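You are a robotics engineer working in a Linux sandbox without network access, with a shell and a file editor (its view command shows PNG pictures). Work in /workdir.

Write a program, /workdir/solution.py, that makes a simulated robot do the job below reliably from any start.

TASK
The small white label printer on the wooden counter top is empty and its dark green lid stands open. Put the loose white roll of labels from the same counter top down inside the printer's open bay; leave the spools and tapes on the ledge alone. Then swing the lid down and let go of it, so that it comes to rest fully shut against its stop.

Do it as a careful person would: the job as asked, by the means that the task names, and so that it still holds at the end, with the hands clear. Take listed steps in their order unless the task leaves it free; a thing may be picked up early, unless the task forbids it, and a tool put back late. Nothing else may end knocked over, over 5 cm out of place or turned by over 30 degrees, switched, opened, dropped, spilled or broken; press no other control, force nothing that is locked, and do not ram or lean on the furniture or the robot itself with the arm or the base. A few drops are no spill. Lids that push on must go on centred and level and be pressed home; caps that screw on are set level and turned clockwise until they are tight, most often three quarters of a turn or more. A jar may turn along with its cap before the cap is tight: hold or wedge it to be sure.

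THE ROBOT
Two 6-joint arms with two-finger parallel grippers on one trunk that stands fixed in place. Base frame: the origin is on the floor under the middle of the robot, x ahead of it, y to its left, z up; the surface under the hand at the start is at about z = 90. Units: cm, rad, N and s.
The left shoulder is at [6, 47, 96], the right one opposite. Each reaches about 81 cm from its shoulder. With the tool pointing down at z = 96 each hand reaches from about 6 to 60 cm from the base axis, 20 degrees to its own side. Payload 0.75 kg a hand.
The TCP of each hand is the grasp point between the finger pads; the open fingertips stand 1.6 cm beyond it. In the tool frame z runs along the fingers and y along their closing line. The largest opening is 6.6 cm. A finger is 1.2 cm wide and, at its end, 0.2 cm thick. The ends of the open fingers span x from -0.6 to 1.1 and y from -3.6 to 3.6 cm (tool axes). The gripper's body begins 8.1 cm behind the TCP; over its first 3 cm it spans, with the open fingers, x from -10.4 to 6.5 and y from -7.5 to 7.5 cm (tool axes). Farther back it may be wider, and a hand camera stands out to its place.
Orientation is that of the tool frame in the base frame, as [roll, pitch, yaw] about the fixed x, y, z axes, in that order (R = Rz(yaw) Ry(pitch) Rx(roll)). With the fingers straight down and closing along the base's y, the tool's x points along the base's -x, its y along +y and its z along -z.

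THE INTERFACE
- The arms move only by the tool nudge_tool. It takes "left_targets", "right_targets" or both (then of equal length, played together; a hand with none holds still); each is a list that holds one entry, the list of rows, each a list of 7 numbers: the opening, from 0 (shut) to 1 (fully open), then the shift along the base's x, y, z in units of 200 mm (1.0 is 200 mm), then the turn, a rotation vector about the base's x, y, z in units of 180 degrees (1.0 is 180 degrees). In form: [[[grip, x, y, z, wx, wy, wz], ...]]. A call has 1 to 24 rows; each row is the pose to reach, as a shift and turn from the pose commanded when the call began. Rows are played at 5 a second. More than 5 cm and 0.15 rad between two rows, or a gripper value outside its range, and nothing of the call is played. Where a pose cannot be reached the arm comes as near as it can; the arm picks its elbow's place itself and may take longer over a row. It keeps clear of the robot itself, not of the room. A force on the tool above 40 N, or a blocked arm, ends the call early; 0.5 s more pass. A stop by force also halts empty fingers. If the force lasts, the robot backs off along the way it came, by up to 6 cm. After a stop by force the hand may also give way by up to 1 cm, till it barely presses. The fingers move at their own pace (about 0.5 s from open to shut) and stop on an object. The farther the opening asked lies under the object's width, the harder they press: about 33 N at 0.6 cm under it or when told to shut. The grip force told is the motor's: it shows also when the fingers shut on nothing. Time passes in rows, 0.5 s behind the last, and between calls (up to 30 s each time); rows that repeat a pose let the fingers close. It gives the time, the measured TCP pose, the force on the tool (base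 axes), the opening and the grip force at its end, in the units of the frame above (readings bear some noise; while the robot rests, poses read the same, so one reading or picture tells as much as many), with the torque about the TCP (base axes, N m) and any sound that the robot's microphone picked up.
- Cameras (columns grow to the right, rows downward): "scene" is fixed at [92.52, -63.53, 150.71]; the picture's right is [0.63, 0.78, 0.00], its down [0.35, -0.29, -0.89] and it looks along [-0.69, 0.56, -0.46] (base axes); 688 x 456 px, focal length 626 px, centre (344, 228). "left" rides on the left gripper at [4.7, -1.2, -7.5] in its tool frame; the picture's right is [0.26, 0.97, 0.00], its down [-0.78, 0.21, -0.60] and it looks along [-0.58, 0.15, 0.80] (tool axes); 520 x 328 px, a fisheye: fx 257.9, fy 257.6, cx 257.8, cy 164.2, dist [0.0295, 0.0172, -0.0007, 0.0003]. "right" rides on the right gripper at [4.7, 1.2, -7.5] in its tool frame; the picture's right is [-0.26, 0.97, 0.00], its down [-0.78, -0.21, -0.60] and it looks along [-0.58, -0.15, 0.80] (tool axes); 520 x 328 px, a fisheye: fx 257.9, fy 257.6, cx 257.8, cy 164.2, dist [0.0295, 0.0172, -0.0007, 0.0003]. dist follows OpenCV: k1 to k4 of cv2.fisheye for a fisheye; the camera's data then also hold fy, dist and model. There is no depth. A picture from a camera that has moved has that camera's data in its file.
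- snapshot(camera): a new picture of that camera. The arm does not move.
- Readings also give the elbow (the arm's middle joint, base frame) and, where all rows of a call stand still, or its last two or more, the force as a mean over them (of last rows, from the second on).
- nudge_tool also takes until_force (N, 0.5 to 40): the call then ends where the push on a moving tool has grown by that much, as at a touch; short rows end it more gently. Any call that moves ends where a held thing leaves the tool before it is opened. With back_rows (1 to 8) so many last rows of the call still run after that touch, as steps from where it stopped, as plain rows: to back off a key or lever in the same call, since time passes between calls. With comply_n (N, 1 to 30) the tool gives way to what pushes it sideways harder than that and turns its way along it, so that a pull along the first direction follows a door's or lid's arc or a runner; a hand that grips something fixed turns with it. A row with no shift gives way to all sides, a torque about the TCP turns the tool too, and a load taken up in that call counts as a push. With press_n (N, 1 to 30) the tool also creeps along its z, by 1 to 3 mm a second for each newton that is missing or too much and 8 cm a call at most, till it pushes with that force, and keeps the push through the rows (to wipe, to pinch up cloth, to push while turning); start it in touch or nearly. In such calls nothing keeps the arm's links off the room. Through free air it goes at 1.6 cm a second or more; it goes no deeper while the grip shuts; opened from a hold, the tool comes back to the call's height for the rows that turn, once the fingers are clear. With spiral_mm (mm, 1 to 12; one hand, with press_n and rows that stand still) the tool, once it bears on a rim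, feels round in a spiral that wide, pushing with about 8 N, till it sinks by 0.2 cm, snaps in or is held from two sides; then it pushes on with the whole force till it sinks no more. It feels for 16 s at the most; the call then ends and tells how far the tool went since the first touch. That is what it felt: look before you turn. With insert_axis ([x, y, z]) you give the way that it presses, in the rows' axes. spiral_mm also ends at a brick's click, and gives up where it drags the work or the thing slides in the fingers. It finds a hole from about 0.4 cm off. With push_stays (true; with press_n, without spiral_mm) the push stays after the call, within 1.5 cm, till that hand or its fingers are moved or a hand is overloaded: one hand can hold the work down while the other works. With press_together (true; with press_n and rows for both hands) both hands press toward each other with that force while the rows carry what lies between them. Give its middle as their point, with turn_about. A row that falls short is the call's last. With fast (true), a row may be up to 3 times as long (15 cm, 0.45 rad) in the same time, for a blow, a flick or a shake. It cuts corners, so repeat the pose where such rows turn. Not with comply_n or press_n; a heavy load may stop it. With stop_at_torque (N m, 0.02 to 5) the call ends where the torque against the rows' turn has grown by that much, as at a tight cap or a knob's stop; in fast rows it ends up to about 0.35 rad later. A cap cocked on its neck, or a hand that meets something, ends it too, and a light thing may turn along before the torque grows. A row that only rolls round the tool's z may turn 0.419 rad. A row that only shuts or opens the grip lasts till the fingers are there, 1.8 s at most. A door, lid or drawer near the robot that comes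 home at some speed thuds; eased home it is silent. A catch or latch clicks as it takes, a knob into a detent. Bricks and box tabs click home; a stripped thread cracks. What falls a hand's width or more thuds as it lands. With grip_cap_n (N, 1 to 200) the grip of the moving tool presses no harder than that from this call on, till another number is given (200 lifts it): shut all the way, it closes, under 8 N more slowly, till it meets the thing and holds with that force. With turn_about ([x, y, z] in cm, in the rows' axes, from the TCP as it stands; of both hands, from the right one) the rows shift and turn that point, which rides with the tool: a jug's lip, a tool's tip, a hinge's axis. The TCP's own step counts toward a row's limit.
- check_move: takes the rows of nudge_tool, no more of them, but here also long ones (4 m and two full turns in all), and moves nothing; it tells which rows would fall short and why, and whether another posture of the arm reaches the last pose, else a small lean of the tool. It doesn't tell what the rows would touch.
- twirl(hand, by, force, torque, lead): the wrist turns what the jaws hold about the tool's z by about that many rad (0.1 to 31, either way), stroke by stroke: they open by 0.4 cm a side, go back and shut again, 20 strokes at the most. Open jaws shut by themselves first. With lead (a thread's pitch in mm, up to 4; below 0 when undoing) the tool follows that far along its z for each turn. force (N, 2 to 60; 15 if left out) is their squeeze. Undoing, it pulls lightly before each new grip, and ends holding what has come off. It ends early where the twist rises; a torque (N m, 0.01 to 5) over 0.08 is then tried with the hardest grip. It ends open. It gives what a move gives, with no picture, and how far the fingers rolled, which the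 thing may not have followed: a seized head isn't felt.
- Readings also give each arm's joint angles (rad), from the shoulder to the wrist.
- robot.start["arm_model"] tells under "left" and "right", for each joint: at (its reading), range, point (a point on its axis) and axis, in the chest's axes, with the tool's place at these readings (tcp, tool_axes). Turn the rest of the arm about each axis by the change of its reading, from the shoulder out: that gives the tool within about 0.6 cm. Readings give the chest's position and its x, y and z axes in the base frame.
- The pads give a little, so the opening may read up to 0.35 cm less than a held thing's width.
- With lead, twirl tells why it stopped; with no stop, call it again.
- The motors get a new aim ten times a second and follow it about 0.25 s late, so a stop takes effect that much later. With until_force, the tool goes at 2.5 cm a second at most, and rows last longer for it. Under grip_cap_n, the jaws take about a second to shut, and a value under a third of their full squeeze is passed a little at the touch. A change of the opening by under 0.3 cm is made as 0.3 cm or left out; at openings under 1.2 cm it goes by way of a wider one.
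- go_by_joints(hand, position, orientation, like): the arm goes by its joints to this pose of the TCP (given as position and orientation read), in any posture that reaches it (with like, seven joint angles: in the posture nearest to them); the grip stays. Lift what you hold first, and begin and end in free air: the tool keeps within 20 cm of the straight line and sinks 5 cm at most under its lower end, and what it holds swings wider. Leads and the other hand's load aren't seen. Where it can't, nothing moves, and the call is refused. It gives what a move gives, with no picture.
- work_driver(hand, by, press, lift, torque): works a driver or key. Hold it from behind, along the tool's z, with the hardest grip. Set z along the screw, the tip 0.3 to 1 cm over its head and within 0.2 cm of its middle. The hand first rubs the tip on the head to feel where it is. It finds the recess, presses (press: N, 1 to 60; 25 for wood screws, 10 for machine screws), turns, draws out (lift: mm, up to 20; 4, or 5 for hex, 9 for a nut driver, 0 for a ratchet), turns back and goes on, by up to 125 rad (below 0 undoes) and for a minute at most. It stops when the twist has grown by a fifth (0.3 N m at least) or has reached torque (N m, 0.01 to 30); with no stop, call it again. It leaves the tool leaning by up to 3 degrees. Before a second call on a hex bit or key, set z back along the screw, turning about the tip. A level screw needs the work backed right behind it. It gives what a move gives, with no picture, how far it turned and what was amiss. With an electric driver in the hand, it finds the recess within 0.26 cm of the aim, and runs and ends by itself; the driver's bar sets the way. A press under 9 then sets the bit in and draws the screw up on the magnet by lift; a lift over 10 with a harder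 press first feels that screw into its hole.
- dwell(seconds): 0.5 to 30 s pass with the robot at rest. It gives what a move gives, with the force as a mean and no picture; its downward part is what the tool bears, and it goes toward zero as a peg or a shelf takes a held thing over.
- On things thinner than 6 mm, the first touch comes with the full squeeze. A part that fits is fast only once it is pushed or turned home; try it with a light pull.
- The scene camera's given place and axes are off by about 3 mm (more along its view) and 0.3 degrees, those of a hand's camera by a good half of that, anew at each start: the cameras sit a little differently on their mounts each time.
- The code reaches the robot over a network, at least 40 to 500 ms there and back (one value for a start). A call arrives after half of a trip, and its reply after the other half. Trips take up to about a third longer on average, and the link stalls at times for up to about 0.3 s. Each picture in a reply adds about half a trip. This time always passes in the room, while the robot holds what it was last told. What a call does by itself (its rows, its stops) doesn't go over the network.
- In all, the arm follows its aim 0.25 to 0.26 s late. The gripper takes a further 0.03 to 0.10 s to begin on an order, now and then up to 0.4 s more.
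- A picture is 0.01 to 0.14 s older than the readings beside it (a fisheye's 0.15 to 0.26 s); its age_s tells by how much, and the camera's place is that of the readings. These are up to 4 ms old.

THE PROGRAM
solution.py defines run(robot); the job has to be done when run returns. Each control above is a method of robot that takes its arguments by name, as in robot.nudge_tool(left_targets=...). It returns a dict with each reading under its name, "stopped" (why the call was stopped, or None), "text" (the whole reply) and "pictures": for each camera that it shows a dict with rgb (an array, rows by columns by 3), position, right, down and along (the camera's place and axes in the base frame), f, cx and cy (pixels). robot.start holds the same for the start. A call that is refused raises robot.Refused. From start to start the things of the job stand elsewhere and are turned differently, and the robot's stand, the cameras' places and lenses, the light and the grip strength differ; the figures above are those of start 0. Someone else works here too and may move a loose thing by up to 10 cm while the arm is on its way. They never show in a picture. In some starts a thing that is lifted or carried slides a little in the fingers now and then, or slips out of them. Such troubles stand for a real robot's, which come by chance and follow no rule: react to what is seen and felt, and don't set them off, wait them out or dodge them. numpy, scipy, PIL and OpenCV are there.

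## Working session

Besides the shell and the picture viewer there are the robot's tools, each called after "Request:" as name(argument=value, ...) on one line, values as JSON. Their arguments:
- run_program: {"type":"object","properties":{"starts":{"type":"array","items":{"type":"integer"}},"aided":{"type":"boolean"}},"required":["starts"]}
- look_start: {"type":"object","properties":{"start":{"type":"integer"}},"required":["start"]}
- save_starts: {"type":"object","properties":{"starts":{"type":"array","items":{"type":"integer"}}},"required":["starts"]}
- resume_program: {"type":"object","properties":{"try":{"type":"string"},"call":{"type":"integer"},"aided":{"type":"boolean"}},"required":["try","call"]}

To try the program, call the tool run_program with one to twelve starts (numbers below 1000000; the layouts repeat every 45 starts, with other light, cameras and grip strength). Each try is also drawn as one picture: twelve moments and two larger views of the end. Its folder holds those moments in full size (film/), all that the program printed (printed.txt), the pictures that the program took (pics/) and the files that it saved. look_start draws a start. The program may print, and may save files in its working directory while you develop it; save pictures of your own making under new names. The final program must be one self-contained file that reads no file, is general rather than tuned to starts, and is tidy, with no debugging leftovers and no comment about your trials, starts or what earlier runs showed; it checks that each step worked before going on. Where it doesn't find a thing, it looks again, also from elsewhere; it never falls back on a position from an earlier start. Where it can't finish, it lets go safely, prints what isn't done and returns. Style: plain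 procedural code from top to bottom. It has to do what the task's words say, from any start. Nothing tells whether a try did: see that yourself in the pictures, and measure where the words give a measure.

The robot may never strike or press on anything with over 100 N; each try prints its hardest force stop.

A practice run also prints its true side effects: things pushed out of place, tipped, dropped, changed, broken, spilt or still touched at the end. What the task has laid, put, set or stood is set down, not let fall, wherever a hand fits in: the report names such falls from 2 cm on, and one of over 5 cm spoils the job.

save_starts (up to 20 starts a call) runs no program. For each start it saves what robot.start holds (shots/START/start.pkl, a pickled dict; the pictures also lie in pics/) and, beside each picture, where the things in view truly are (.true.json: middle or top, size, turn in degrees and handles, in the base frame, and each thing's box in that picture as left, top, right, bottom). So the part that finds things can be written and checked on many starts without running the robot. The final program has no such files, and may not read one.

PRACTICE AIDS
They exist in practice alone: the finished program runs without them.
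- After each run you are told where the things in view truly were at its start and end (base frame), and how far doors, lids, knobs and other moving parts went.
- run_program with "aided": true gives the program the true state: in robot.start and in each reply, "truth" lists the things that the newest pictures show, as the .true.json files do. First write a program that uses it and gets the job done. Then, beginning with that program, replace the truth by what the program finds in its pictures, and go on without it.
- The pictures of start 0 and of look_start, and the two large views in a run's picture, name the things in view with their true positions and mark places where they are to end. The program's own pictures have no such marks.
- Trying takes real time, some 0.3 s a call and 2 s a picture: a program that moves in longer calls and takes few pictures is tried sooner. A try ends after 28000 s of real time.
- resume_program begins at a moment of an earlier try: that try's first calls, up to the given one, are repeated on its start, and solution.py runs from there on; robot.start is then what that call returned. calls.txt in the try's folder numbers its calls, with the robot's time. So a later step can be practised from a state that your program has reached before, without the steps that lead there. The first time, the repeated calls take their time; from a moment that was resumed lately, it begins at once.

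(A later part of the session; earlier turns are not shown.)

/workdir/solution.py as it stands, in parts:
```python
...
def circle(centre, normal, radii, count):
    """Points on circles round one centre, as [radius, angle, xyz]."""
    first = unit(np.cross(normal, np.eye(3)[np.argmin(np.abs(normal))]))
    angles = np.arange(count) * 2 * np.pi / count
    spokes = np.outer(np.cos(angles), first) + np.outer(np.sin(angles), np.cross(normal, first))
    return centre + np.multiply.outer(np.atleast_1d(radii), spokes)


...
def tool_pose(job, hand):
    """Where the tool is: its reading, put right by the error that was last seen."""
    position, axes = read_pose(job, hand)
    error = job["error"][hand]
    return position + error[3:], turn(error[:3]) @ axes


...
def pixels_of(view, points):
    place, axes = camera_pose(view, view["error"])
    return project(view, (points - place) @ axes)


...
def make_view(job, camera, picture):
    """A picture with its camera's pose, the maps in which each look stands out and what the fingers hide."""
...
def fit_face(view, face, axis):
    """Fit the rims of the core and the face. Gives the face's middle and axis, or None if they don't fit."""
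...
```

```bash
cd /workdir && sed -n '/put_in_bay/,$p' runs/009_start2/dbg.txt | cut -c1-140; echo; sed -n '/put_in_bay/,$p' runs/009_start8/dbg.txt | cut -c1-140
```

```text
 118.1  > put_in_bay right
 121.1   gl r [-14.55  12.6   17.72] miss [ 0.33  0.38 -0.34] lean 37 d 58.8 F 10 w 2.6 
 124.2   look 19 right T roll [45.0, 3.4, 105.4] 14 lid 97.9 [64.4, -8.0, 99.3]
 124.2   held [ 0.33 -1.87 -0.07] [-0.36  0.02 -0.93]  centre [-13.17  11.38  15.54] tilt 16 true-est [-0.23  0.02 -0.14] w 2.6
 127.7   gl r [-2.    1.05 19.24] miss [-0.31 -0.17  0.83] lean 43 d 58.4 F 8 w 2.6 
 130.9   look 20 right T roll [58.0, -8.0, 106.0] 20 lid 97.9 [64.4, -8.0, 99.3]
 130.9   held [ 0.36 -1.9  -0.05] [-0.36  0.03 -0.93]  centre [-0.36 -0.15 15.91] tilt 22 true-est [-0.04  0.15  0.09] w 2.6
 132.8   gl r [-1.55  1.46 16.16] miss [ 0.03  0.14 -0.1 ] lean 40 d 58.5 F 24 w 2.6 
 134.6   gl r [-1.44  1.57 13.68] miss [0.01 0.16 0.45] lean 37 d 58.4 F 11 w 2.6 
 136.7   gl r [-1.17  1.41 10.51] miss [-0.2  -0.06 -0.02] lean 35 d 58.2 F 10 w 2.6 
 137.8   look 21 right T roll [58.1, -7.9, 97.5] 12 lid 97.9 [64.4, -8.0, 99.3]
 137.8   held [ 0.35 -1.88 -0.03] [-0.35  0.03 -0.93]  centre [-0.19 -0.03  7.47] tilt 14 true-est [-0.11  0.13  0.03] w 2.6
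 137.8   > set_down right 0.40 [59.27 -7.64 91.3 ]
 139.7    gl r [-0.69  1.46  8.18] miss [-0.16 -0.01 -0.6 ] lean 33 d 58.4 F 36 w 2.6 
 144.4    > let_go right
 148.2     gl r [-1.52  0.97  8.64] miss [ 0.23  0.17 -1.85] lean 32 d 58.0 F 27 w 3.3 
 149.8     gl r [-1.84  0.74  9.9 ] miss [-0.09 -0.06 -0.59] lean 32 d 58.1 F 10 w 3.3 
 151.4     gl r [-3.91 -0.52 15.53] miss [0.25 0.16 0.28] lean 32 d 58.2 F 11 w 3.3 
 151.4  > inspect_printer right
 152.6   gl r [-3.88 -0.48 17.93] miss [ 0.03  0.04 -0.07] lean 35 d 58.4 F 11 w 3.3 
 154.0   gl r [-7.87 -5.13 19.54] miss [0.02 0.06 0.54] lean 22 d 58.6 F 11 w 3.3 
 156.5   look 22 right T roll [58.2, -8.2, 94.1] 1 lid 97.9 [64.4, -8.0, 99.3]
 156.5   register [-0.99 -2.04 -0.16] [ 0.42  0.48 -0.14] lid 97.8 share 0.85
 156.5  > roll_in_bay {}
 156.5   standing_roll [58.85 -7.83 96.88]
 156.5  < roll_in_bay True
 156.5  > shut_lid
 156.5   > inspect_printer right
 160.3    look 23 right T roll [58.2, -8.2, 94.1] 1 lid 97.9 [64.4, -8.0, 99.3]
 160.3    register [-1.04 -2.13 -0.17] [ 0.4   0.48 -0.15] lid 97.7 share 0.82
 160.3   > swing_lid_down right
 165.0    gl r [  4.83 -11.    22.34] miss [-0.54 -0.24  0.93] lean 74 d 53.2 F 23 w 0.0 
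 168.0    gl r [10.3  -4.93 18.97] miss [ 0.48 -0.38 -0.11] lean 73 d 58.3 F 32 w 0.0 
 176.9    gl r [-5.61 -0.58 13.77] miss [-1.01  0.91  1.37] lean 33 d 55.8 F 9 w 0.0 
 178.3    gl r [-5.35 -0.72 12.21] miss [-0.75  0.78 -0.19] lean 32 d 55.6 F 11 w 0.0 
 179.5    gl r [-4.55 -1.68 11.96] miss [ 0.06 -0.17 -0.44] lean 32 d 55.6 F 22 w 0.0 
 180.7    gl r [-4.38 -1.64 11.85] miss [ 0.3  -0.13  0.16] lean 32 d 55.6 F 12 w 0.0 
 182.3    gl r [-4.42 -1.66 10.67] miss [ 0.28 -0.15 -0.68] lean 32 d 55.1 F 15 w 0.0 
 183.7    gl r [-4.45 -1.65  9.96] miss [ 0.25 -0.14 -0.21] lean 32 d 54.8 F 19 w 0.0 
 185.1    gl r [-4.52 -1.63  9.69] miss [ 0.18 -0.12  0.23] lean 32 d 54.6 F 24 w 0.0 
 186.5    gl r [-4.97 -1.32  9.35] miss [-0.27  0.18  0.16] lean 32 d 54.2 F 8 w 0.0 
 187.9    gl r [-4.99 -1.3   9.27] miss [-0.29  0.2   0.42] lean 32 d 54.1 F 5 w 0.0 
 189.5    gl r [-4.95 -1.3   9.29] miss [-0.25  0.2   0.52] lean 33 d 54.1 F 11 w 0.0 
 190.9    gl r [-4.95 -1.3   9.29] miss [-0.25  0.2   0.5 ] lean 33 d 54.1 F 21 w 0.0 
 192.3    gl r [-4.87 -1.3   9.27] miss [-0.17  0.2   0.48] lean 32 d 54.2 F 14 w 0.0 
 193.7    gl r [-4.84 -1.29  9.27] miss [-0.14  0.21  0.5 ] lean 32 d 54.2 F 17 w 0.0 
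 195.1    gl r [-4.76 -1.29  9.25] miss [-0.06  0.21  0.48] lean 32 d 54.3 F 18 w 0.0 
 196.6    gl r [-4.68 -1.33  9.27] miss [0.02 0.17 0.52] lean 33 d 54.3 F 22 w 0.0 
 197.9    gl r [-4.59 -1.38  9.26] miss [0.11 0.13 0.49] lean 33 d 54.3 F 21 w 0.0 
 199.9   gl r [-4.99 -3.67 12.27] miss [ 0.91 -1.3  -5.51] lean 27 d 55.9 F 14 w 0.0 
 201.6   gl r [-5.5  -2.46 17.17] miss [ 0.38 -0.1  -0.61] lean 32 d 56.8 F 10 w 0.0 
 201.6   > inspect_printer right
 203.0    gl r [-8.27 -5.41 21.57] miss [-0.38 -0.23  2.57] lean 25 d 58.7 F 34 w 0.0 
 204.0    gl r [-7.9  -5.02 19.47] miss [-0.02  0.16  0.47] lean 22 d 58.6 F 10 w 0.0 
 207.1    look 24 right T roll [60.4, -7.1, 93.9] 0 lid 2.6 [66.3, -5.6, 99.3]
 207.1    register [  5.23  -0.48 -10.37] [-0.7  -0.1  -0.67] lid 35.5 share 0.24
 208.9    gl r [-10.05  -7.8   18.01] miss [ 0.15  0.32 -1.99] lean 12 d 58.2 F 15 w 6.59 
 209.9    gl r [-10.29  -8.11  19.6 ] miss [-0.09  0.01 -0.4 ] lean 14 d 58.3 F 9 w 6.59 
 212.2    look 25 right T roll [60.4, -7.1, 93.9] 0 lid 2.6 [66.3, -5.6, 99.3]
 212.2    register [ -1.84   7.58 -11.2 ] [-1.12  1.74  0.4 ] lid 0.5 share 0.47
 212.2   > swing_lid_down right
 216.4    gl r [-7.7  -4.08 21.43] miss [0.35 0.   0.08] lean 32 d 54.3 F 27 w 0.0 
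 218.4    gl r [-5.21 -2.25 16.32] miss [-0.53 -0.75  1.76] lean 34 d 53.6 F 10 w 0.0 
 219.6    gl r [-4.69 -1.5  14.31] miss [-0.02  0.01 -0.25] lean 32 d 53.9 F 26 w 0.0 
 223.6    gl r [-4.61 -1.2  12.3 ] miss [ 0.    0.31 -0.11] lean 32 d 53.5 F 24 w 0.0 
 225.0    gl r [-4.51 -1.24 12.01] miss [0.17 0.27 0.32] lean 32 d 53.2 F 21 w 0.0 
 226.4    gl r [-4.58 -1.31 12.02] miss [0.12 0.2  0.51] lean 33 d 52.8 F 30 w 0.0 
 227.8    gl r [-4.74 -1.45 11.98] miss [-0.04  0.06  0.46] lean 33 d 52.8 F 17 w 0.0 
 229.2    gl r [-4.84 -1.59 11.96] miss [-0.14 -0.08  0.48] lean 32 d 52.9 F 8 w 0.0 
 230.6    gl r [-4.83 -1.59 11.95] miss [-0.13 -0.08  0.49] lean 32 d 52.9 F 13 w 0.0 
 232.1    gl r [-4.8  -1.57 11.92] miss [-0.1  -0.06  0.47] lean 32 d 52.9 F 18 w 0.0 
 233.5    !!  ['heard: click'] [1.9, 2.3, 19.6]
 233.5    gl r [-4.65 -1.45 11.6 ] miss [0.05 0.06 0.18] lean 32 d 52.9 F 20 w 0.0 
 235.5   gl r [-5.62 -2.58 15.09] miss [ 0.32 -0.15 -5.05] lean 27 d 54.9 F 10 w 0.0 
 237.1   gl r [-5.58 -2.42 20.05] miss [ 0.36  0.01 -0.09] lean 32 d 55.7 F 8 w 0.0 
 237.1   > inspect_printer right
 238.5    gl r [-7.95 -5.22 19.73] miss [-0.07 -0.04  0.73] lean 20 d 56.2 F 13 w 0.0 
 241.2    look 26 right T roll [59.9, -8.0, 93.9] 0 lid -0.0 [65.9, -6.8, 99.3]
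 241.2    register [-1.1  -1.1  -8.93] [-1.96  1.56  0.12] lid -0.1 share 0.77
 245.3  gl r [-29.31 -39.05  27.41] miss [ 0.07 -0.13  1.63] lean 1 d 49.0 F 10 w 6.59 
 245.3  look 27 scene T roll [59.9, -8.0, 93.9] 0 lid -0.0 [65.9, -6.8, 99.3]
 245.3  register [-0.19  0.11 -0.66] [-0.05 -0.04 -0.04] lid 2.7 share 0.33

 116.4  > put_in_bay right
 120.3   gl r [-14.77  12.35  17.04] miss [ 0.15  0.47 -0.62] lean 17 d 58.8 F 20 w 2.58 
 124.6   look 16 right T roll [40.1, -2.3, 104.3] 4 lid 97.9 [59.4, -13.0, 99.3]
 124.6   held [ 0.65 -1.91 -0.49] [-0.31  0.08 -0.95]  centre [-13.71   9.96  15.15] tilt 3 true-est [ 0.41  0.74 -0.85] w 2.58
 129.0   gl r [-0.68  1.65 18.19] miss [-0.2  -0.23  0.66] lean 26 d 58.3 F 3 w 2.58 
 133.3   look 17 right T roll [53.7, -12.7, 104.5] 12 lid 97.9 [59.4, -13.0, 99.3]
 133.3   held [ 0.43 -1.97  0.16] [-0.24  0.04 -0.97]  centre [ 0.32  0.31 14.76] tilt 12 true-est [-0.02 -0.01 -0.26] w 2.58
 135.8   gl r [-0.54  1.54 16.28] miss [ 0.22 -0.14  0.35] lean 23 d 58.4 F 14 w 2.58 
 139.6   gl r [-0.76  1.81 12.56] miss [-0.15  0.02 -0.25] lean 19 d 58.3 F 30 w 2.58 
 141.9   gl r [-1.1   1.73  9.87] miss [ 0.11 -0.2  -0.01] lean 15 d 58.3 F 26 w 2.58 
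 143.4   look 18 right T roll [52.7, -13.2, 96.5] 3 lid 97.9 [59.4, -13.0, 99.3]
 143.4   held [ 0.35 -2.06  0.21] [-0.26  0.01 -0.97]  centre [-0.65 -0.18  6.74] tilt 2 true-est [-0.05 -0.02 -0.24] w 2.58
 143.4   > set_down right 0.38 [ 52.57 -13.2   91.3 ]
 146.1    gl r [-1.45  2.01  7.37] miss [ 0.06 -0.   -0.74] lean 14 d 57.6 F 23 w 2.58 
 154.0    gl r [-1.4   1.85  7.39] miss [ 0.11 -0.16  0.48] lean 15 d 57.0 F 32 w 2.55 
 154.0    > let_go right
 158.0     gl r [-1.76  1.56  9.83] miss [ 0.09 -0.09 -0.54] lean 15 d 57.7 F 10 w 3.25 
 160.0     gl r [-2.32  1.5  16.28] miss [0.31 0.33 0.53] lean 19 d 58.9 F 31 w 3.25 
 160.0  > inspect_printer right
 161.6   gl r [-2.3   1.51 18.16] miss [0.02 0.01 0.16] lean 23 d 58.5 F 35 w 3.25 
 163.3   gl r [-8.19 -4.88 19.77] miss [-0.3   0.3   0.77] lean 21 d 53.1 F 24 w 3.25 
 166.6   look 19 right T roll [52.5, -13.1, 94.1] 1 lid 97.9 [59.4, -13.0, 99.3]
 166.6   register [-2.68 -3.01 -0.19] [ 0.4  -0.07  0.  ] lid 98.1 share 0.87
 166.6  > roll_in_bay {}
 166.6   standing_roll [ 52.78 -13.3   96.92]
 166.6  < roll_in_bay True
 166.6  > shut_lid
 166.6   > inspect_printer right
 172.0    look 20 right T roll [52.5, -13.1, 94.1] 1 lid 97.9 [59.4, -13.0, 99.3]
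 172.0    register [-2.71 -2.98 -0.11] [ 0.4  -0.06  0.  ] lid 98.0 share 0.84
 172.0   > swing_lid_down right
 178.2    gl r [  6.48 -11.74  21.87] miss [-0.23 -0.19  0.48] lean 74 d 50.5 F 19 w 0.0 
 180.5    gl r [10.33 -5.48 19.17] miss [ 0.26 -0.82  0.12] lean 74 d 53.7 F 23 w 0.0 
 189.4    gl r [-4.8  -0.97 13.02] miss [-0.18  0.53  0.62] lean 32 d 49.3 F 9 w 0.0 
 191.0    gl r [-4.86 -1.16 12.52] miss [-0.24  0.34  0.12] lean 32 d 49.2 F 5 w 0.0 
 192.9    gl r [-4.62 -1.43 11.82] miss [0.07 0.07 0.14] lean 32 d 48.8 F 12 w 0.0 
 194.7    gl r [-4.59 -1.45 11.56] miss [0.12 0.05 0.24] lean 32 d 48.6 F 16 w 0.0 
 196.4    !!  ['heard: click'] [8.2, 7.7, 15.0]
 196.4    gl r [-4.62 -1.51 11.4 ] miss [ 0.09 -0.01  0.34] lean 33 d 48.2 F 19 w 0.0 
 198.8   gl r [-5.87 -2.56 16.7 ] miss [ 0.05 -0.06 -3.21] lean 29 d 50.9 F 10 w 0.0 
 200.5   gl r [-5.72 -2.53 19.94] miss [ 0.2  -0.03  0.03] lean 33 d 51.7 F 7 w 0.0 
 200.5   > inspect_printer right
 202.2    gl r [-8.23 -5.55 20.87] miss [-0.35 -0.36  1.87] lean 22 d 53.0 F 21 w 0.0 
 203.6    gl r [-7.97 -5.09 19.16] miss [-0.08  0.09  0.16] lean 20 d 53.1 F 17 w 0.0 
 207.1    look 21 right T roll [52.9, -11.7, 94.1] 1 lid -0.0 [59.7, -10.9, 99.3]
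 207.1    register [-2.47 -3.18 -5.52] [-0.61 -0.82 -0.06] lid 0.0 share 0.84
 211.4  gl r [-22.86 -33.71  25.75] miss [ 0.58  0.19 -0.05] lean 1 d 47.8 F 16 w 6.58 
 211.4  look 22 scene T roll [52.9, -11.7, 94.1] 1 lid -0.0 [59.7, -10.9, 99.3]
 211.4  register [-0.48  0.23  0.27] [ 0.09 -0.31 -0.08] lid -1.5 share 0.37
```

```bash
cd /workdir && sed -n '/> pick/,$p' runs/009_start6/dbg.txt | cut -c1-170 | grep -v standing_roll
```

```text
   9.6  > pick left [31.5  17.03 95.57]
  13.5   gl l [-21.05  21.97  16.45] miss [ 0.14 -0.38 -0.26] lean 17 d 41.8 F 16 w 6.6 
  15.1   look 3 left T roll [32.0, 17.0, 92.7] 0 lid 97.9 [54.4, -3.0, 99.3]
  18.2   gl l [-18.74  19.3   11.64] miss [-0.34  0.27  1.08] lean 19 d 40.7 F 7 w 4.19 
  20.9   look 4 left T roll [32.0, 17.0, 92.7] 0 lid 97.9 [54.4, -3.0, 99.3]
  23.4   gl l [-18.11  18.86   8.59] miss [0.19 0.09 0.12] lean 18 d 40.0 F 6 w 4.19 
  26.3   look 5 left T roll [32.0, 17.0, 92.7] 0 lid 97.9 [54.4, -3.0, 99.3]
  29.3   gl l [-18.14  18.43   6.64] miss [-0.03 -0.08  0.07] lean 18 d 39.2 F 8 w 4.19 
  41.0   look 6 left T roll [32.1, 16.8, 92.8] 1 lid 97.9 [54.4, -3.0, 99.3]
  41.0   held [0.07 2.14 0.15] [-0.25 -0.03 -0.97]  centre [-16.3   19.91   2.93] tilt 3 true-est [-0.   -0.11 -0.13] w 2.54
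  43.7   gl l [-18.17  18.73   6.69] miss [-0.09  0.14 -1.14] lean 16 d 39.8 F 11 w 2.51 
  46.8   look 7 left T roll [32.1, 16.6, 94.8] 2 lid 97.9 [54.4, -3.0, 99.3]
  46.8   held [0.03 2.17 0.19] [-0.22 -0.   -0.97]  centre [-16.29  19.7    4.92] tilt 4 true-est [-0.01 -0.1  -0.12] w 2.51
  46.8  > put_in_bay left
  50.6   !! stopped in row 8 (left hand): the held thing left the tool; the commanded pose is now the measured one [] [3.6, -5.1, 3.5]
  50.6   gl l [-13.53  11.63  10.05] miss [ 0.2   0.11 -7.25] lean 15 d 49.1 F 7 w 0.0 STOPPED
  50.6   SETBACK the arm was stopped
  53.0  gl l [-13.54  11.59  17.67] miss [-0.01 -0.04 -0.33] lean 15 d 53.2 F 17 w 0.0 
  53.0  > inspect_printer left
  55.1   gl l [-7.77  5.25 19.53] miss [0.11 0.07 0.53] lean 26 d 58.5 F 31 w 0.0 
  59.5   look 8 left T roll [34.8, 11.3, 92.7] 0 lid 97.9 [54.4, -3.0, 99.3]
  59.5   register [ 0.05 -1.3   0.3 ] [-0.89  0.18  0.41] lid 97.7 share 0.61
  59.5  > roll_in_bay {}
  59.5  < roll_in_bay False
  59.5  > find_roll
  59.5   look 9 scene T roll [34.8, 11.3, 92.7] 0 lid 97.9 [54.4, -3.0, 99.3]
  59.5  < find_roll [34.26 11.28 95.45]
  59.5  > inspect_printer left
  65.8   look 10 left T roll [34.8, 11.3, 92.7] 0 lid 97.9 [54.4, -3.0, 99.3]
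  65.8   register [ 0.01 -1.21  0.15] [-0.88  0.21  0.42] lid 97.7 share 0.64
  65.8  > pick left [34.26 11.28 95.45]
  69.3   gl l [-18.49  16.52  15.87] miss [-0.08 -0.22 -0.71] lean 17 d 46.0 F 18 w 6.57 
  70.8   look 11 left T roll [34.8, 11.3, 92.7] 0 lid 97.9 [54.4, -3.0, 99.3]
  74.0   gl l [-16.13  13.88  12.38] miss [-0.19  0.26  1.35] lean 20 d 45.8 F 7 w 4.19 
  75.3   gl l [-15.98  13.72  10.91] miss [-0.04  0.1  -0.12] lean 18 d 45.8 F 6 w 4.19 
  76.8   look 12 left T roll [34.8, 11.3, 92.7] 0 lid 97.9 [54.4, -3.0, 99.3]
  79.5   gl l [-15.44  13.18   8.71] miss [ 0.16 -0.02  0.14] lean 18 d 45.4 F 8 w 4.19 
  82.5   look 13 left T roll [34.8, 11.3, 92.7] 0 lid 97.9 [54.4, -3.0, 99.3]
  85.4   gl l [-15.34  12.86   6.86] miss [ 0.03 -0.04  0.25] lean 18 d 44.8 F 8 w 4.19 
  97.1   look 14 left T roll [34.8, 10.9, 92.8] 1 lid 97.9 [54.4, -3.0, 99.3]
  97.1   held [0.04 2.08 0.15] [-0.25 -0.01 -0.97]  centre [-13.52  13.99   2.9 ] tilt 3 true-est [-0.08 -0.09 -0.1 ] w 2.48
  99.8   gl l [-15.53  13.11   6.27] miss [-0.26  0.29 -1.53] lean 16 d 45.0 F 12 w 2.48 
 101.6   gl l [-15.32  12.77   7.06] miss [-0.05 -0.04 -0.74] lean 16 d 45.5 F 11 w 2.48 
 104.5   look 15 left T roll [34.9, 10.7, 94.8] 1 lid 97.9 [54.4, -3.0, 99.3]
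 104.5   held [0.04 2.08 0.08] [-0.24 -0.02 -0.97]  centre [-13.48  13.83   4.93] tilt 4 true-est [-0.02 -0.13 -0.13] w 2.48
 104.5  > put_in_bay left
 108.5   gl l [-14.45  11.48  18.8 ] miss [ 0.01 -0.11  1.57] lean 16 d 53.1 F 24 w 2.45 
 110.1   gl l [-14.21  11.54  17.78] miss [ 0.25 -0.05  0.55] lean 15 d 52.9 F 4 w 2.45 
 113.0   look 16 left T roll [35.7, 9.9, 104.1] 3 lid 97.9 [54.4, -3.0, 99.3]
 113.0   held [0.04 2.08 0.14] [-0.24 -0.03 -0.97]  centre [-12.71  13.01  14.21] tilt 1 true-est [ 0.01 -0.11 -0.11] w 2.45
 117.6   gl l [-2.35 -0.57 17.75] miss [-0.16  0.1  -1.1 ] lean 42 d 58.3 F 31 w 2.45 
 120.5   look 17 left T roll [48.0, -3.2, 105.5] 29 lid 97.9 [54.4, -3.0, 99.3]
 120.5   held [0.06 2.06 0.11] [-0.25 -0.02 -0.97]  centre [-0.46 -0.19 15.65] tilt 30 true-est [ 0.06 -0.01 -0.15] w 2.45
 123.1   gl l [-1.92 -0.82 17.59] miss [ 0.14 -0.03  0.94] lean 42 d 58.4 F 7 w 2.45 
 126.9   gl l [-2.16 -0.83 13.3 ] miss [-0.22  0.09 -0.35] lean 37 d 58.3 F 22 w 2.45 
 129.2   gl l [-1.72 -1.06 10.8 ] miss [-0.23 -0.04 -0.17] lean 35 d 58.4 F 29 w 2.45 
 130.7   look 18 left T roll [48.3, -3.1, 97.6] 21 lid 97.9 [54.4, -3.0, 99.3]
 130.7   held [0.03 2.06 0.15] [-0.24 -0.02 -0.97]  centre [-0.18 -0.06  7.73] tilt 22 true-est [ 0.08 -0.04 -0.13] w 2.45
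 130.7   > set_down left -0.37 [48.1  -2.81 91.3 ]
 133.6    gl l [-1.22 -1.09  9.33] miss [ 0.07 -0.04  0.07] lean 34 d 58.4 F 27 w 2.45 
 135.6    gl l [-1.17 -1.07  8.32] miss [0.08 0.02 0.3 ] lean 34 d 58.3 F 4 w 2.45 
 135.6    > let_go left
 140.0     gl l [-1.73 -0.21  8.5 ] miss [ 0.47 -0.15 -2.56] lean 32 d 58.1 F 34 w 3.35 
 142.1     gl l [-2.21  0.07 10.54] miss [-0.02  0.12 -0.52] lean 33 d 58.1 F 10 w 3.35 
 144.1     gl l [-3.93  1.79 16.21] miss [ 0.24 -0.27  0.36] lean 33 d 58.1 F 8 w 3.35 
 144.1  > inspect_printer left
 145.8   gl l [-3.91  1.75 18.05] miss [ 0.02 -0.04  0.05] lean 35 d 58.4 F 9 w 3.35 
 147.3   gl l [-7.84  5.11 19.68] miss [ 0.04 -0.08  0.68] lean 25 d 58.6 F 9 w 3.35 
 151.5   look 19 left T roll [48.0, -2.1, 94.1] 1 lid 97.9 [54.4, -3.0, 99.3]
 151.5   register [ 0.09 -1.46  0.36] [-0.95  0.16  0.34] lid 97.7 share 0.66
 151.5  > roll_in_bay {}
 151.5  < roll_in_bay True
 151.5  > shut_lid
 151.5   > inspect_printer right
 156.9    gl l [-17.34  50.29  27.67] miss [-0.11  0.28  1.87] lean 2 d 48.4 F 9 w 6.6 
 161.0    gl r [-8.12 -5.48 18.31] miss [-0.23 -0.3  -0.69] lean 19 d 55.2 F 24 w 6.6 
 164.0    look 20 right T roll [48.0, -2.1, 94.1] 1 lid 97.9 [54.4, -3.0, 99.3]
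 164.0    register [-2.75 -3.38  3.7 ] [-0.21  0.39  0.04] lid 98.1 share 0.81
 164.0   > swing_lid_down right
 170.2    gl r [  6.6  -11.35  21.21] miss [-0.14  0.2  -0.17] lean 73 d 47.8 F 18 w 0.0 
 172.5    gl r [10.54 -5.22 19.14] miss [ 0.46 -0.54  0.1 ] lean 73 d 52.2 F 22 w 0.0 
 181.5    gl r [-5.03 -1.2  12.97] miss [-0.48  0.37  0.57] lean 32 d 51.7 F 9 w 0.0 
 183.2    gl r [-4.76 -1.41 12.12] miss [-0.21  0.16 -0.28] lean 32 d 51.5 F 11 w 0.0 
 184.8    gl r [-4.56 -1.4  11.89] miss [0.06 0.18 0.2 ] lean 32 d 51.3 F 17 w 0.0 
 186.5    gl r [-4.56 -1.48 11.7 ] miss [0.08 0.1  0.31] lean 33 d 51.0 F 17 w 0.0 
 188.3    !!  ['heard: click'] [10.6, 13.7, 14.3]
 188.3    gl r [-4.64 -1.6  11.48] miss [ 0.   -0.02  0.28] lean 33 d 50.8 F 22 w 0.0 
 190.7   gl r [-5.55 -2.8  16.87] miss [ 0.18  0.   -3.14] lean 29 d 53.6 F 9 w 0.0 
 192.5   gl r [-5.6  -2.8  20.02] miss [0.13 0.   0.01] lean 32 d 53.9 F 9 w 0.0 
 192.5   > inspect_printer right
 194.8    gl r [-8.1  -5.54 21.12] miss [-0.22 -0.36  2.12] lean 22 d 56.0 F 20 w 0.0 
 196.1    gl r [-8.02 -5.12 19.53] miss [-0.14  0.06  0.53] lean 21 d 55.8 F 7 w 0.0 
 199.7    look 21 right T roll [48.3, -0.2, 94.1] 1 lid -0.0 [54.7, -0.2, 99.3]
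 199.7    register [-2.52 -3.59 -3.75] [-1.52 -0.56 -0.12] lid 0.0 share 0.84
 204.6  gl r [-18.   -43.82  25.31] miss [ 0.39  0.09 -0.48] lean 2 d 48.2 F 10 w 6.6 
 204.6  look 22 scene T roll [48.3, -0.2, 94.1] 1 lid -0.0 [54.7, -0.2, 99.3]
 204.6  register [-0.59  0.01  0.3 ] [-0.07 -0.07 -0.06] lid 1.2 share 0.33
```

```bash
cd /workdir && cat > vw.py <<'EOF'
import pickle,sys,numpy as np,cv2
exec(open('solution.py').read().split("# ======== dev")[0]);np.set_printoptions(precision=2,suppress=True,linewidth=170)
_C={}
def views(run):
    if run not in _C: _C[run]=pickle.load(open(f'runs/{run}/views.pkl','rb'))
    return _C[run]
def load(run,i):
    v=views(run)[i];job=dict(v['job'],now=v['now']);return job,make_view(job,v['camera'],v['pic']),v['truth']
def canvas(view,k=1.5): return cv2.resize(view['rgb'][:,:,::-1],None,fx=k,fy=k,interpolation=cv2.INTER_CUBIC)
def dots(im,view,P,col=(255,0,255)):
    k=im.shape[1]/view['rgb'].shape[1]
    for u in pixels_of(view,np.reshape(P,(-1,3))): cv2.circle(im,tuple(np.round((u+.5)*k-.5).astype(int)),1,col,-1)
def sheet(ims,cols=2,out='z.png'):
    H=max(i.shape[0] for i in ims);W=max(i.shape[1] for i in ims)
    ims=[cv2.copyMakeBorder(i,0,H-i.shape[0],0,W-i.shape[1],0) for i in ims]
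    while len(ims)%cols: ims.append(ims[0]*0)
    cv2.imwrite(out,np.vstack([np.hstack(ims[i:i+cols]) for i in range(0,len(ims),cols)]))
EOF
python3 - <<'EOF'
exec(open('/workdir/vw.py').read())
ims=[]
for run,i in (('009_start8',16),('009_start8',17),('008_start4',7),('009_start2',20)):
    job,view,T=load(run,i);h=view['camera'];p,R=tool_pose(job,h)
    f,a=job.get('held',(np.array([.34,2.42,.25]),np.array([-.31,0,-.95])))
    r=fit_face(view,p+R@f,R@a);im=canvas(view)
    dots(im,view,circle(p+R@f,R@a,[1.28,3.6],48),(0,255,0))
    if r: dots(im,view,circle(*r,[1.28,3.6],48))
    cs,_=cv2.findContours(cv2.resize(view['hidden'],None,fx=1.5,fy=1.5).astype(np.uint8),cv2.RETR_LIST,cv2.CHAIN_APPROX_NONE);cv2.drawContours(im,cs,-1,(255,255,0),1)
    ims.append(im)
sheet(ims)
EOF
```

```text
(no output)
```

View /workdir/z.png

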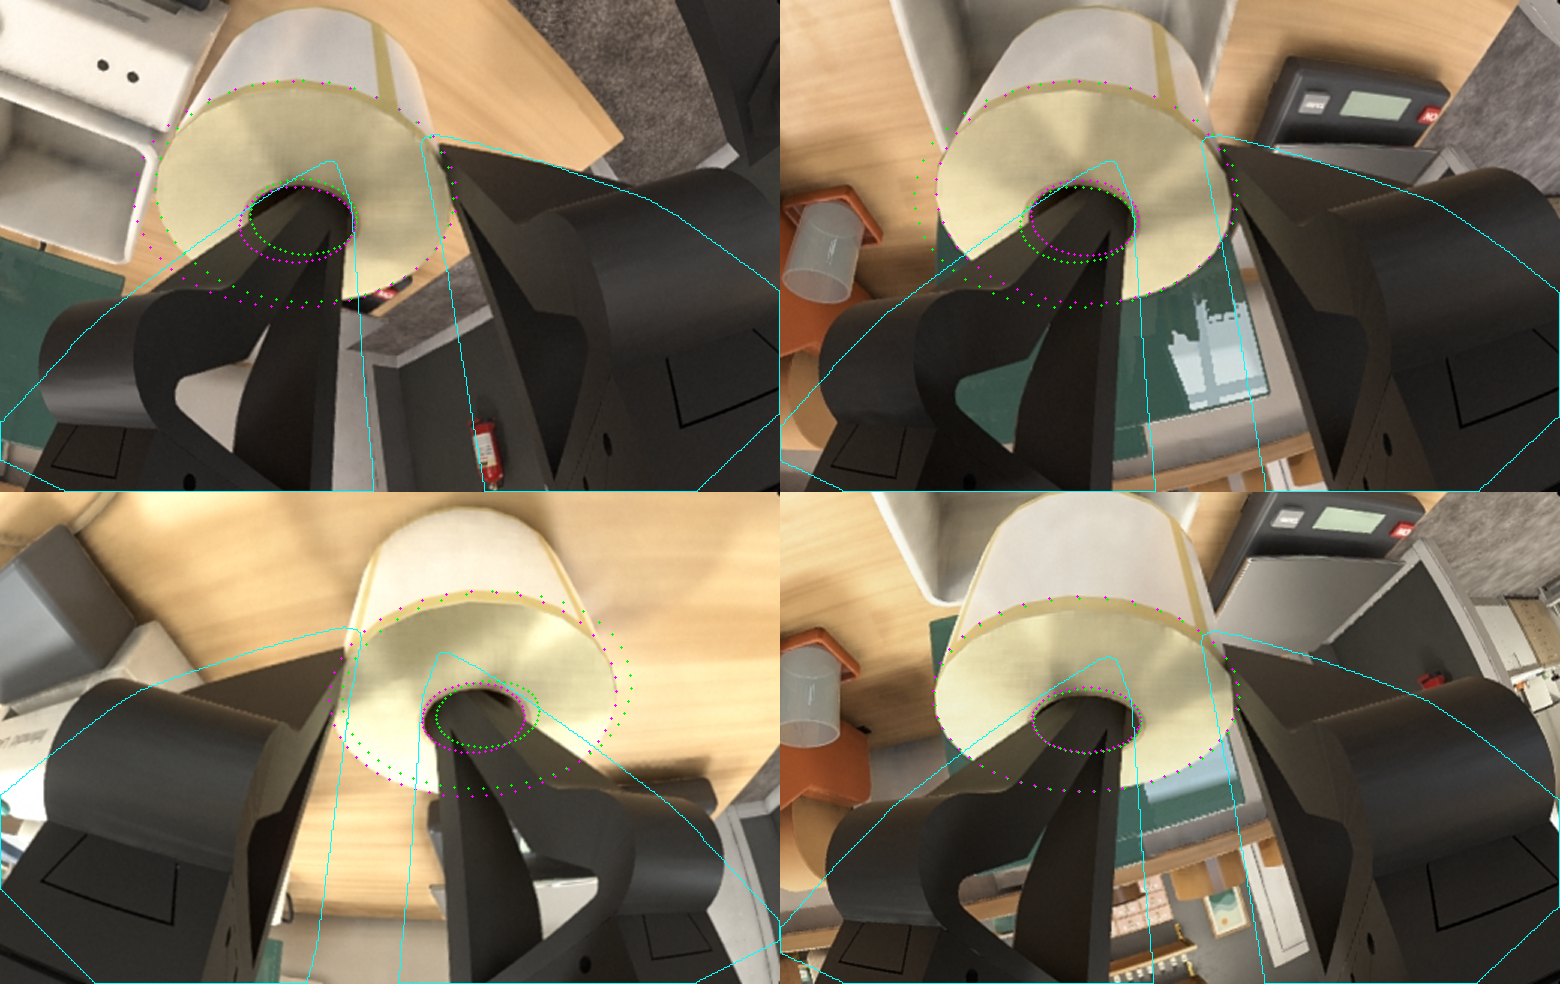

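```bash
cd /workdir && grep -B9 -A6 SETBACK runs/009_start2/dbg.txt | cut -c1-150; echo; grep -B9 -A6 SETBACK runs/009_start7/dbg.txt | cut -c1-150; echo;  sed -n '/swing_lid_down/,$p' runs/009_start9/dbg.txt | cut -c1-140; python3 - <<'EOF'
import pickle,glob,numpy as np
for f in sorted(glob.glob('runs/009_*/calls.pkl')):
    c=pickle.load(open(f,'rb'));d=np.array([x['d'] for x in c]);F=np.array([np.linalg.norm(x['now'][x['hand']+'_wrist_force']) for x in c])
    print(f,[(a,int(F[(d>a)&(d<=b)].max(initial=0))) for a,b in ((40,50),(50,54),(54,56),(56,57.5),(57.5,58.3),(58.3,58.7),(58.7,61))],d.max().round(1))
EOF
```

```text
   7.5   register [-0.28 -0.66  1.5 ] [-0.27  0.54  0.05] lid 97.9 share 0.74
   7.5  > pick left [51.21 15.32 95.51]
   9.9   gl l [-12.6   23.79  15.72] miss [ 0.2  -0.25 -0.93] lean 17 d 53.9 F 23 w 6.59 
  11.0   look 3 left T roll [50.7, 14.9, 92.7] 0 lid 97.9 [64.4, -8.0, 99.3]
  11.0   standing_roll [51.05 15.2  95.36]
  13.3   gl l [-9.9  21.85 12.27] miss [-0.37  0.39  1.65] lean 19 d 54.2 F 10 w 4.2 
  14.5   gl l [-9.64 21.5  10.2 ] miss [-0.1   0.05 -0.42] lean 18 d 54.3 F 24 w 4.2 
  16.6   look 4 left T roll [50.8, 21.1, 92.7] 0 lid 97.9 [64.4, -8.0, 99.3]
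  16.6   standing_roll None
  16.6   SETBACK the roll is not where it was
  18.8  gl l [-9.53 21.41 18.19] miss [ 0.07 -0.02  0.19] lean 18 d 58.1 F 31 w 4.2 
  18.8  > find_roll
  18.8   look 5 scene T roll [50.8, 21.1, 92.7] 0 lid 97.9 [64.4, -8.0, 99.3]
  18.8   standing_roll [51.02 21.34 95.29]
  18.8  < find_roll [51.02 21.34 95.29]
  18.8  > inspect_printer left

   6.9   register [-0.09  2.46  2.21] [ 0.74  2.41 -0.12] lid 98.7 share 0.77
   6.9  > pick left [41.47 15.8  95.5 ]
   9.5   gl l [-11.88  15.01  15.92] miss [ 0.3  -0.49 -0.72] lean 17 d 47.4 F 19 w 6.59 
  10.6   look 3 left T roll [40.4, 14.3, 92.7] 0 lid 97.9 [54.4, 2.0, 99.3]
  10.6   standing_roll [41.3  15.99 95.44]
  12.7   gl l [-10.53  12.32  12.24] miss [-0.19  0.32  1.54] lean 20 d 46.6 F 7 w 4.21 
  13.9   gl l [-10.44  12.08  10.3 ] miss [-0.1   0.08 -0.4 ] lean 18 d 46.4 F 5 w 4.21 
  16.9   look 4 left T roll [46.1, 16.6, 92.7] 0 lid 97.9 [54.4, 2.0, 99.3]
  16.9   standing_roll None
  16.9   SETBACK the roll is not where it was
  18.8  gl l [-10.27  11.86  17.98] miss [ 0.09 -0.26 -0.02] lean 18 d 51.0 F 19 w 4.21 
  18.8  > find_roll
  18.8   look 5 scene T roll [46.1, 16.6, 92.7] 0 lid 97.9 [54.4, 2.0, 99.3]
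  18.8   standing_roll [47.04 17.97 95.46]
  18.8  < find_roll [47.04 17.97 95.46]
  18.8  > inspect_printer left

  91.3   > swing_lid_down left
  97.5    gl l [ 6.34 11.75 22.73] miss [-0.34  0.2   1.31] lean 74 d 52.7 F 21 w 0.0 
  98.7    gl l [ 6.79 11.71 21.96] miss [0.11 0.17 0.54] lean 74 d 52.8 F 5 w 0.0 
 101.0    gl l [10.29  5.16 18.64] miss [ 0.26  0.49 -0.44] lean 72 d 57.1 F 25 w 0.0 
 111.1    gl l [-4.86  1.26 13.2 ] miss [-0.29 -0.3   0.79] lean 33 d 55.9 F 8 w 0.0 
 112.7    gl l [-4.77  1.27 12.53] miss [-0.2  -0.29  0.12] lean 32 d 55.8 F 5 w 0.0 
 114.3    gl l [-4.75  1.31 11.98] miss [-0.11 -0.25  0.29] lean 33 d 55.4 F 22 w 0.0 
 116.0    gl l [-4.79  1.34 11.84] miss [-0.13 -0.22  0.36] lean 32 d 55.3 F 9 w 0.0 
 117.7    !!  ['heard: click'] [11.5, -14.3, 17.2]
 117.7    gl l [-4.79  1.36 11.67] miss [-0.13 -0.2   0.33] lean 32 d 55.3 F 25 w 0.0 
 120.0   gl l [-5.39  3.05 17.27] miss [ 0.51  0.52 -2.93] lean 29 d 57.5 F 14 w 0.0 
 121.7   gl l [-5.5   2.6  19.71] miss [ 0.4   0.07 -0.49] lean 32 d 58.1 F 16 w 0.0 
 121.7   > inspect_printer left
 123.6    gl l [-8.05  5.21 19.9 ] miss [-0.17  0.02  0.9 ] lean 24 d 58.5 F 14 w 0.0 
 126.9    look 13 left T roll [53.2, 2.9, 94.1] 1 lid -0.0 [59.7, 2.0, 99.3]
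 126.9    register [ 2.21 -2.82 -0.91] [-0.17 -1.37  0.15] lid 0.1 share 0.88
 132.0  gl l [-23.38  46.53  26.87] miss [0.18 0.26 1.08] lean 1 d 48.1 F 6 w 6.59 
 132.0  look 14 scene lid -0.0 [59.7, 2.0, 99.3]
 132.0  register [ 0.27 -0.33  0.36] [ 0.12 -0.13  0.08] lid 0.0 share 0.88
runs/009_start2/calls.pkl [(40, 15), (50, 29), (54, 29), (56, 19), (57.5, 31), (58.3, 38), (58.7, 10)] 58.8
runs/009_start3/calls.pkl [(40, 11), (50, 20), (54, 24), (56, 25), (57.5, 33), (58.3, 35), (58.7, 33)] 59.1
runs/009_start6/calls.pkl [(40, 17), (50, 23), (54, 23), (56, 0), (57.5, 34), (58.3, 31), (58.7, 0)] 58.7
runs/009_start7/calls.pkl [(40, 20), (50, 23), (54, 27), (56, 28), (57.5, 14), (58.3, 36), (58.7, 0)] 58.6
runs/009_start8/calls.pkl [(40, 19), (50, 24), (54, 8), (56, 31), (57.5, 32), (58.3, 34), (58.7, 38)] 58.9
runs/009_start9/calls.pkl [(40, 18), (50, 20), (54, 25), (56, 26), (57.5, 29), (58.3, 32), (58.7, 0)] 58.6
```

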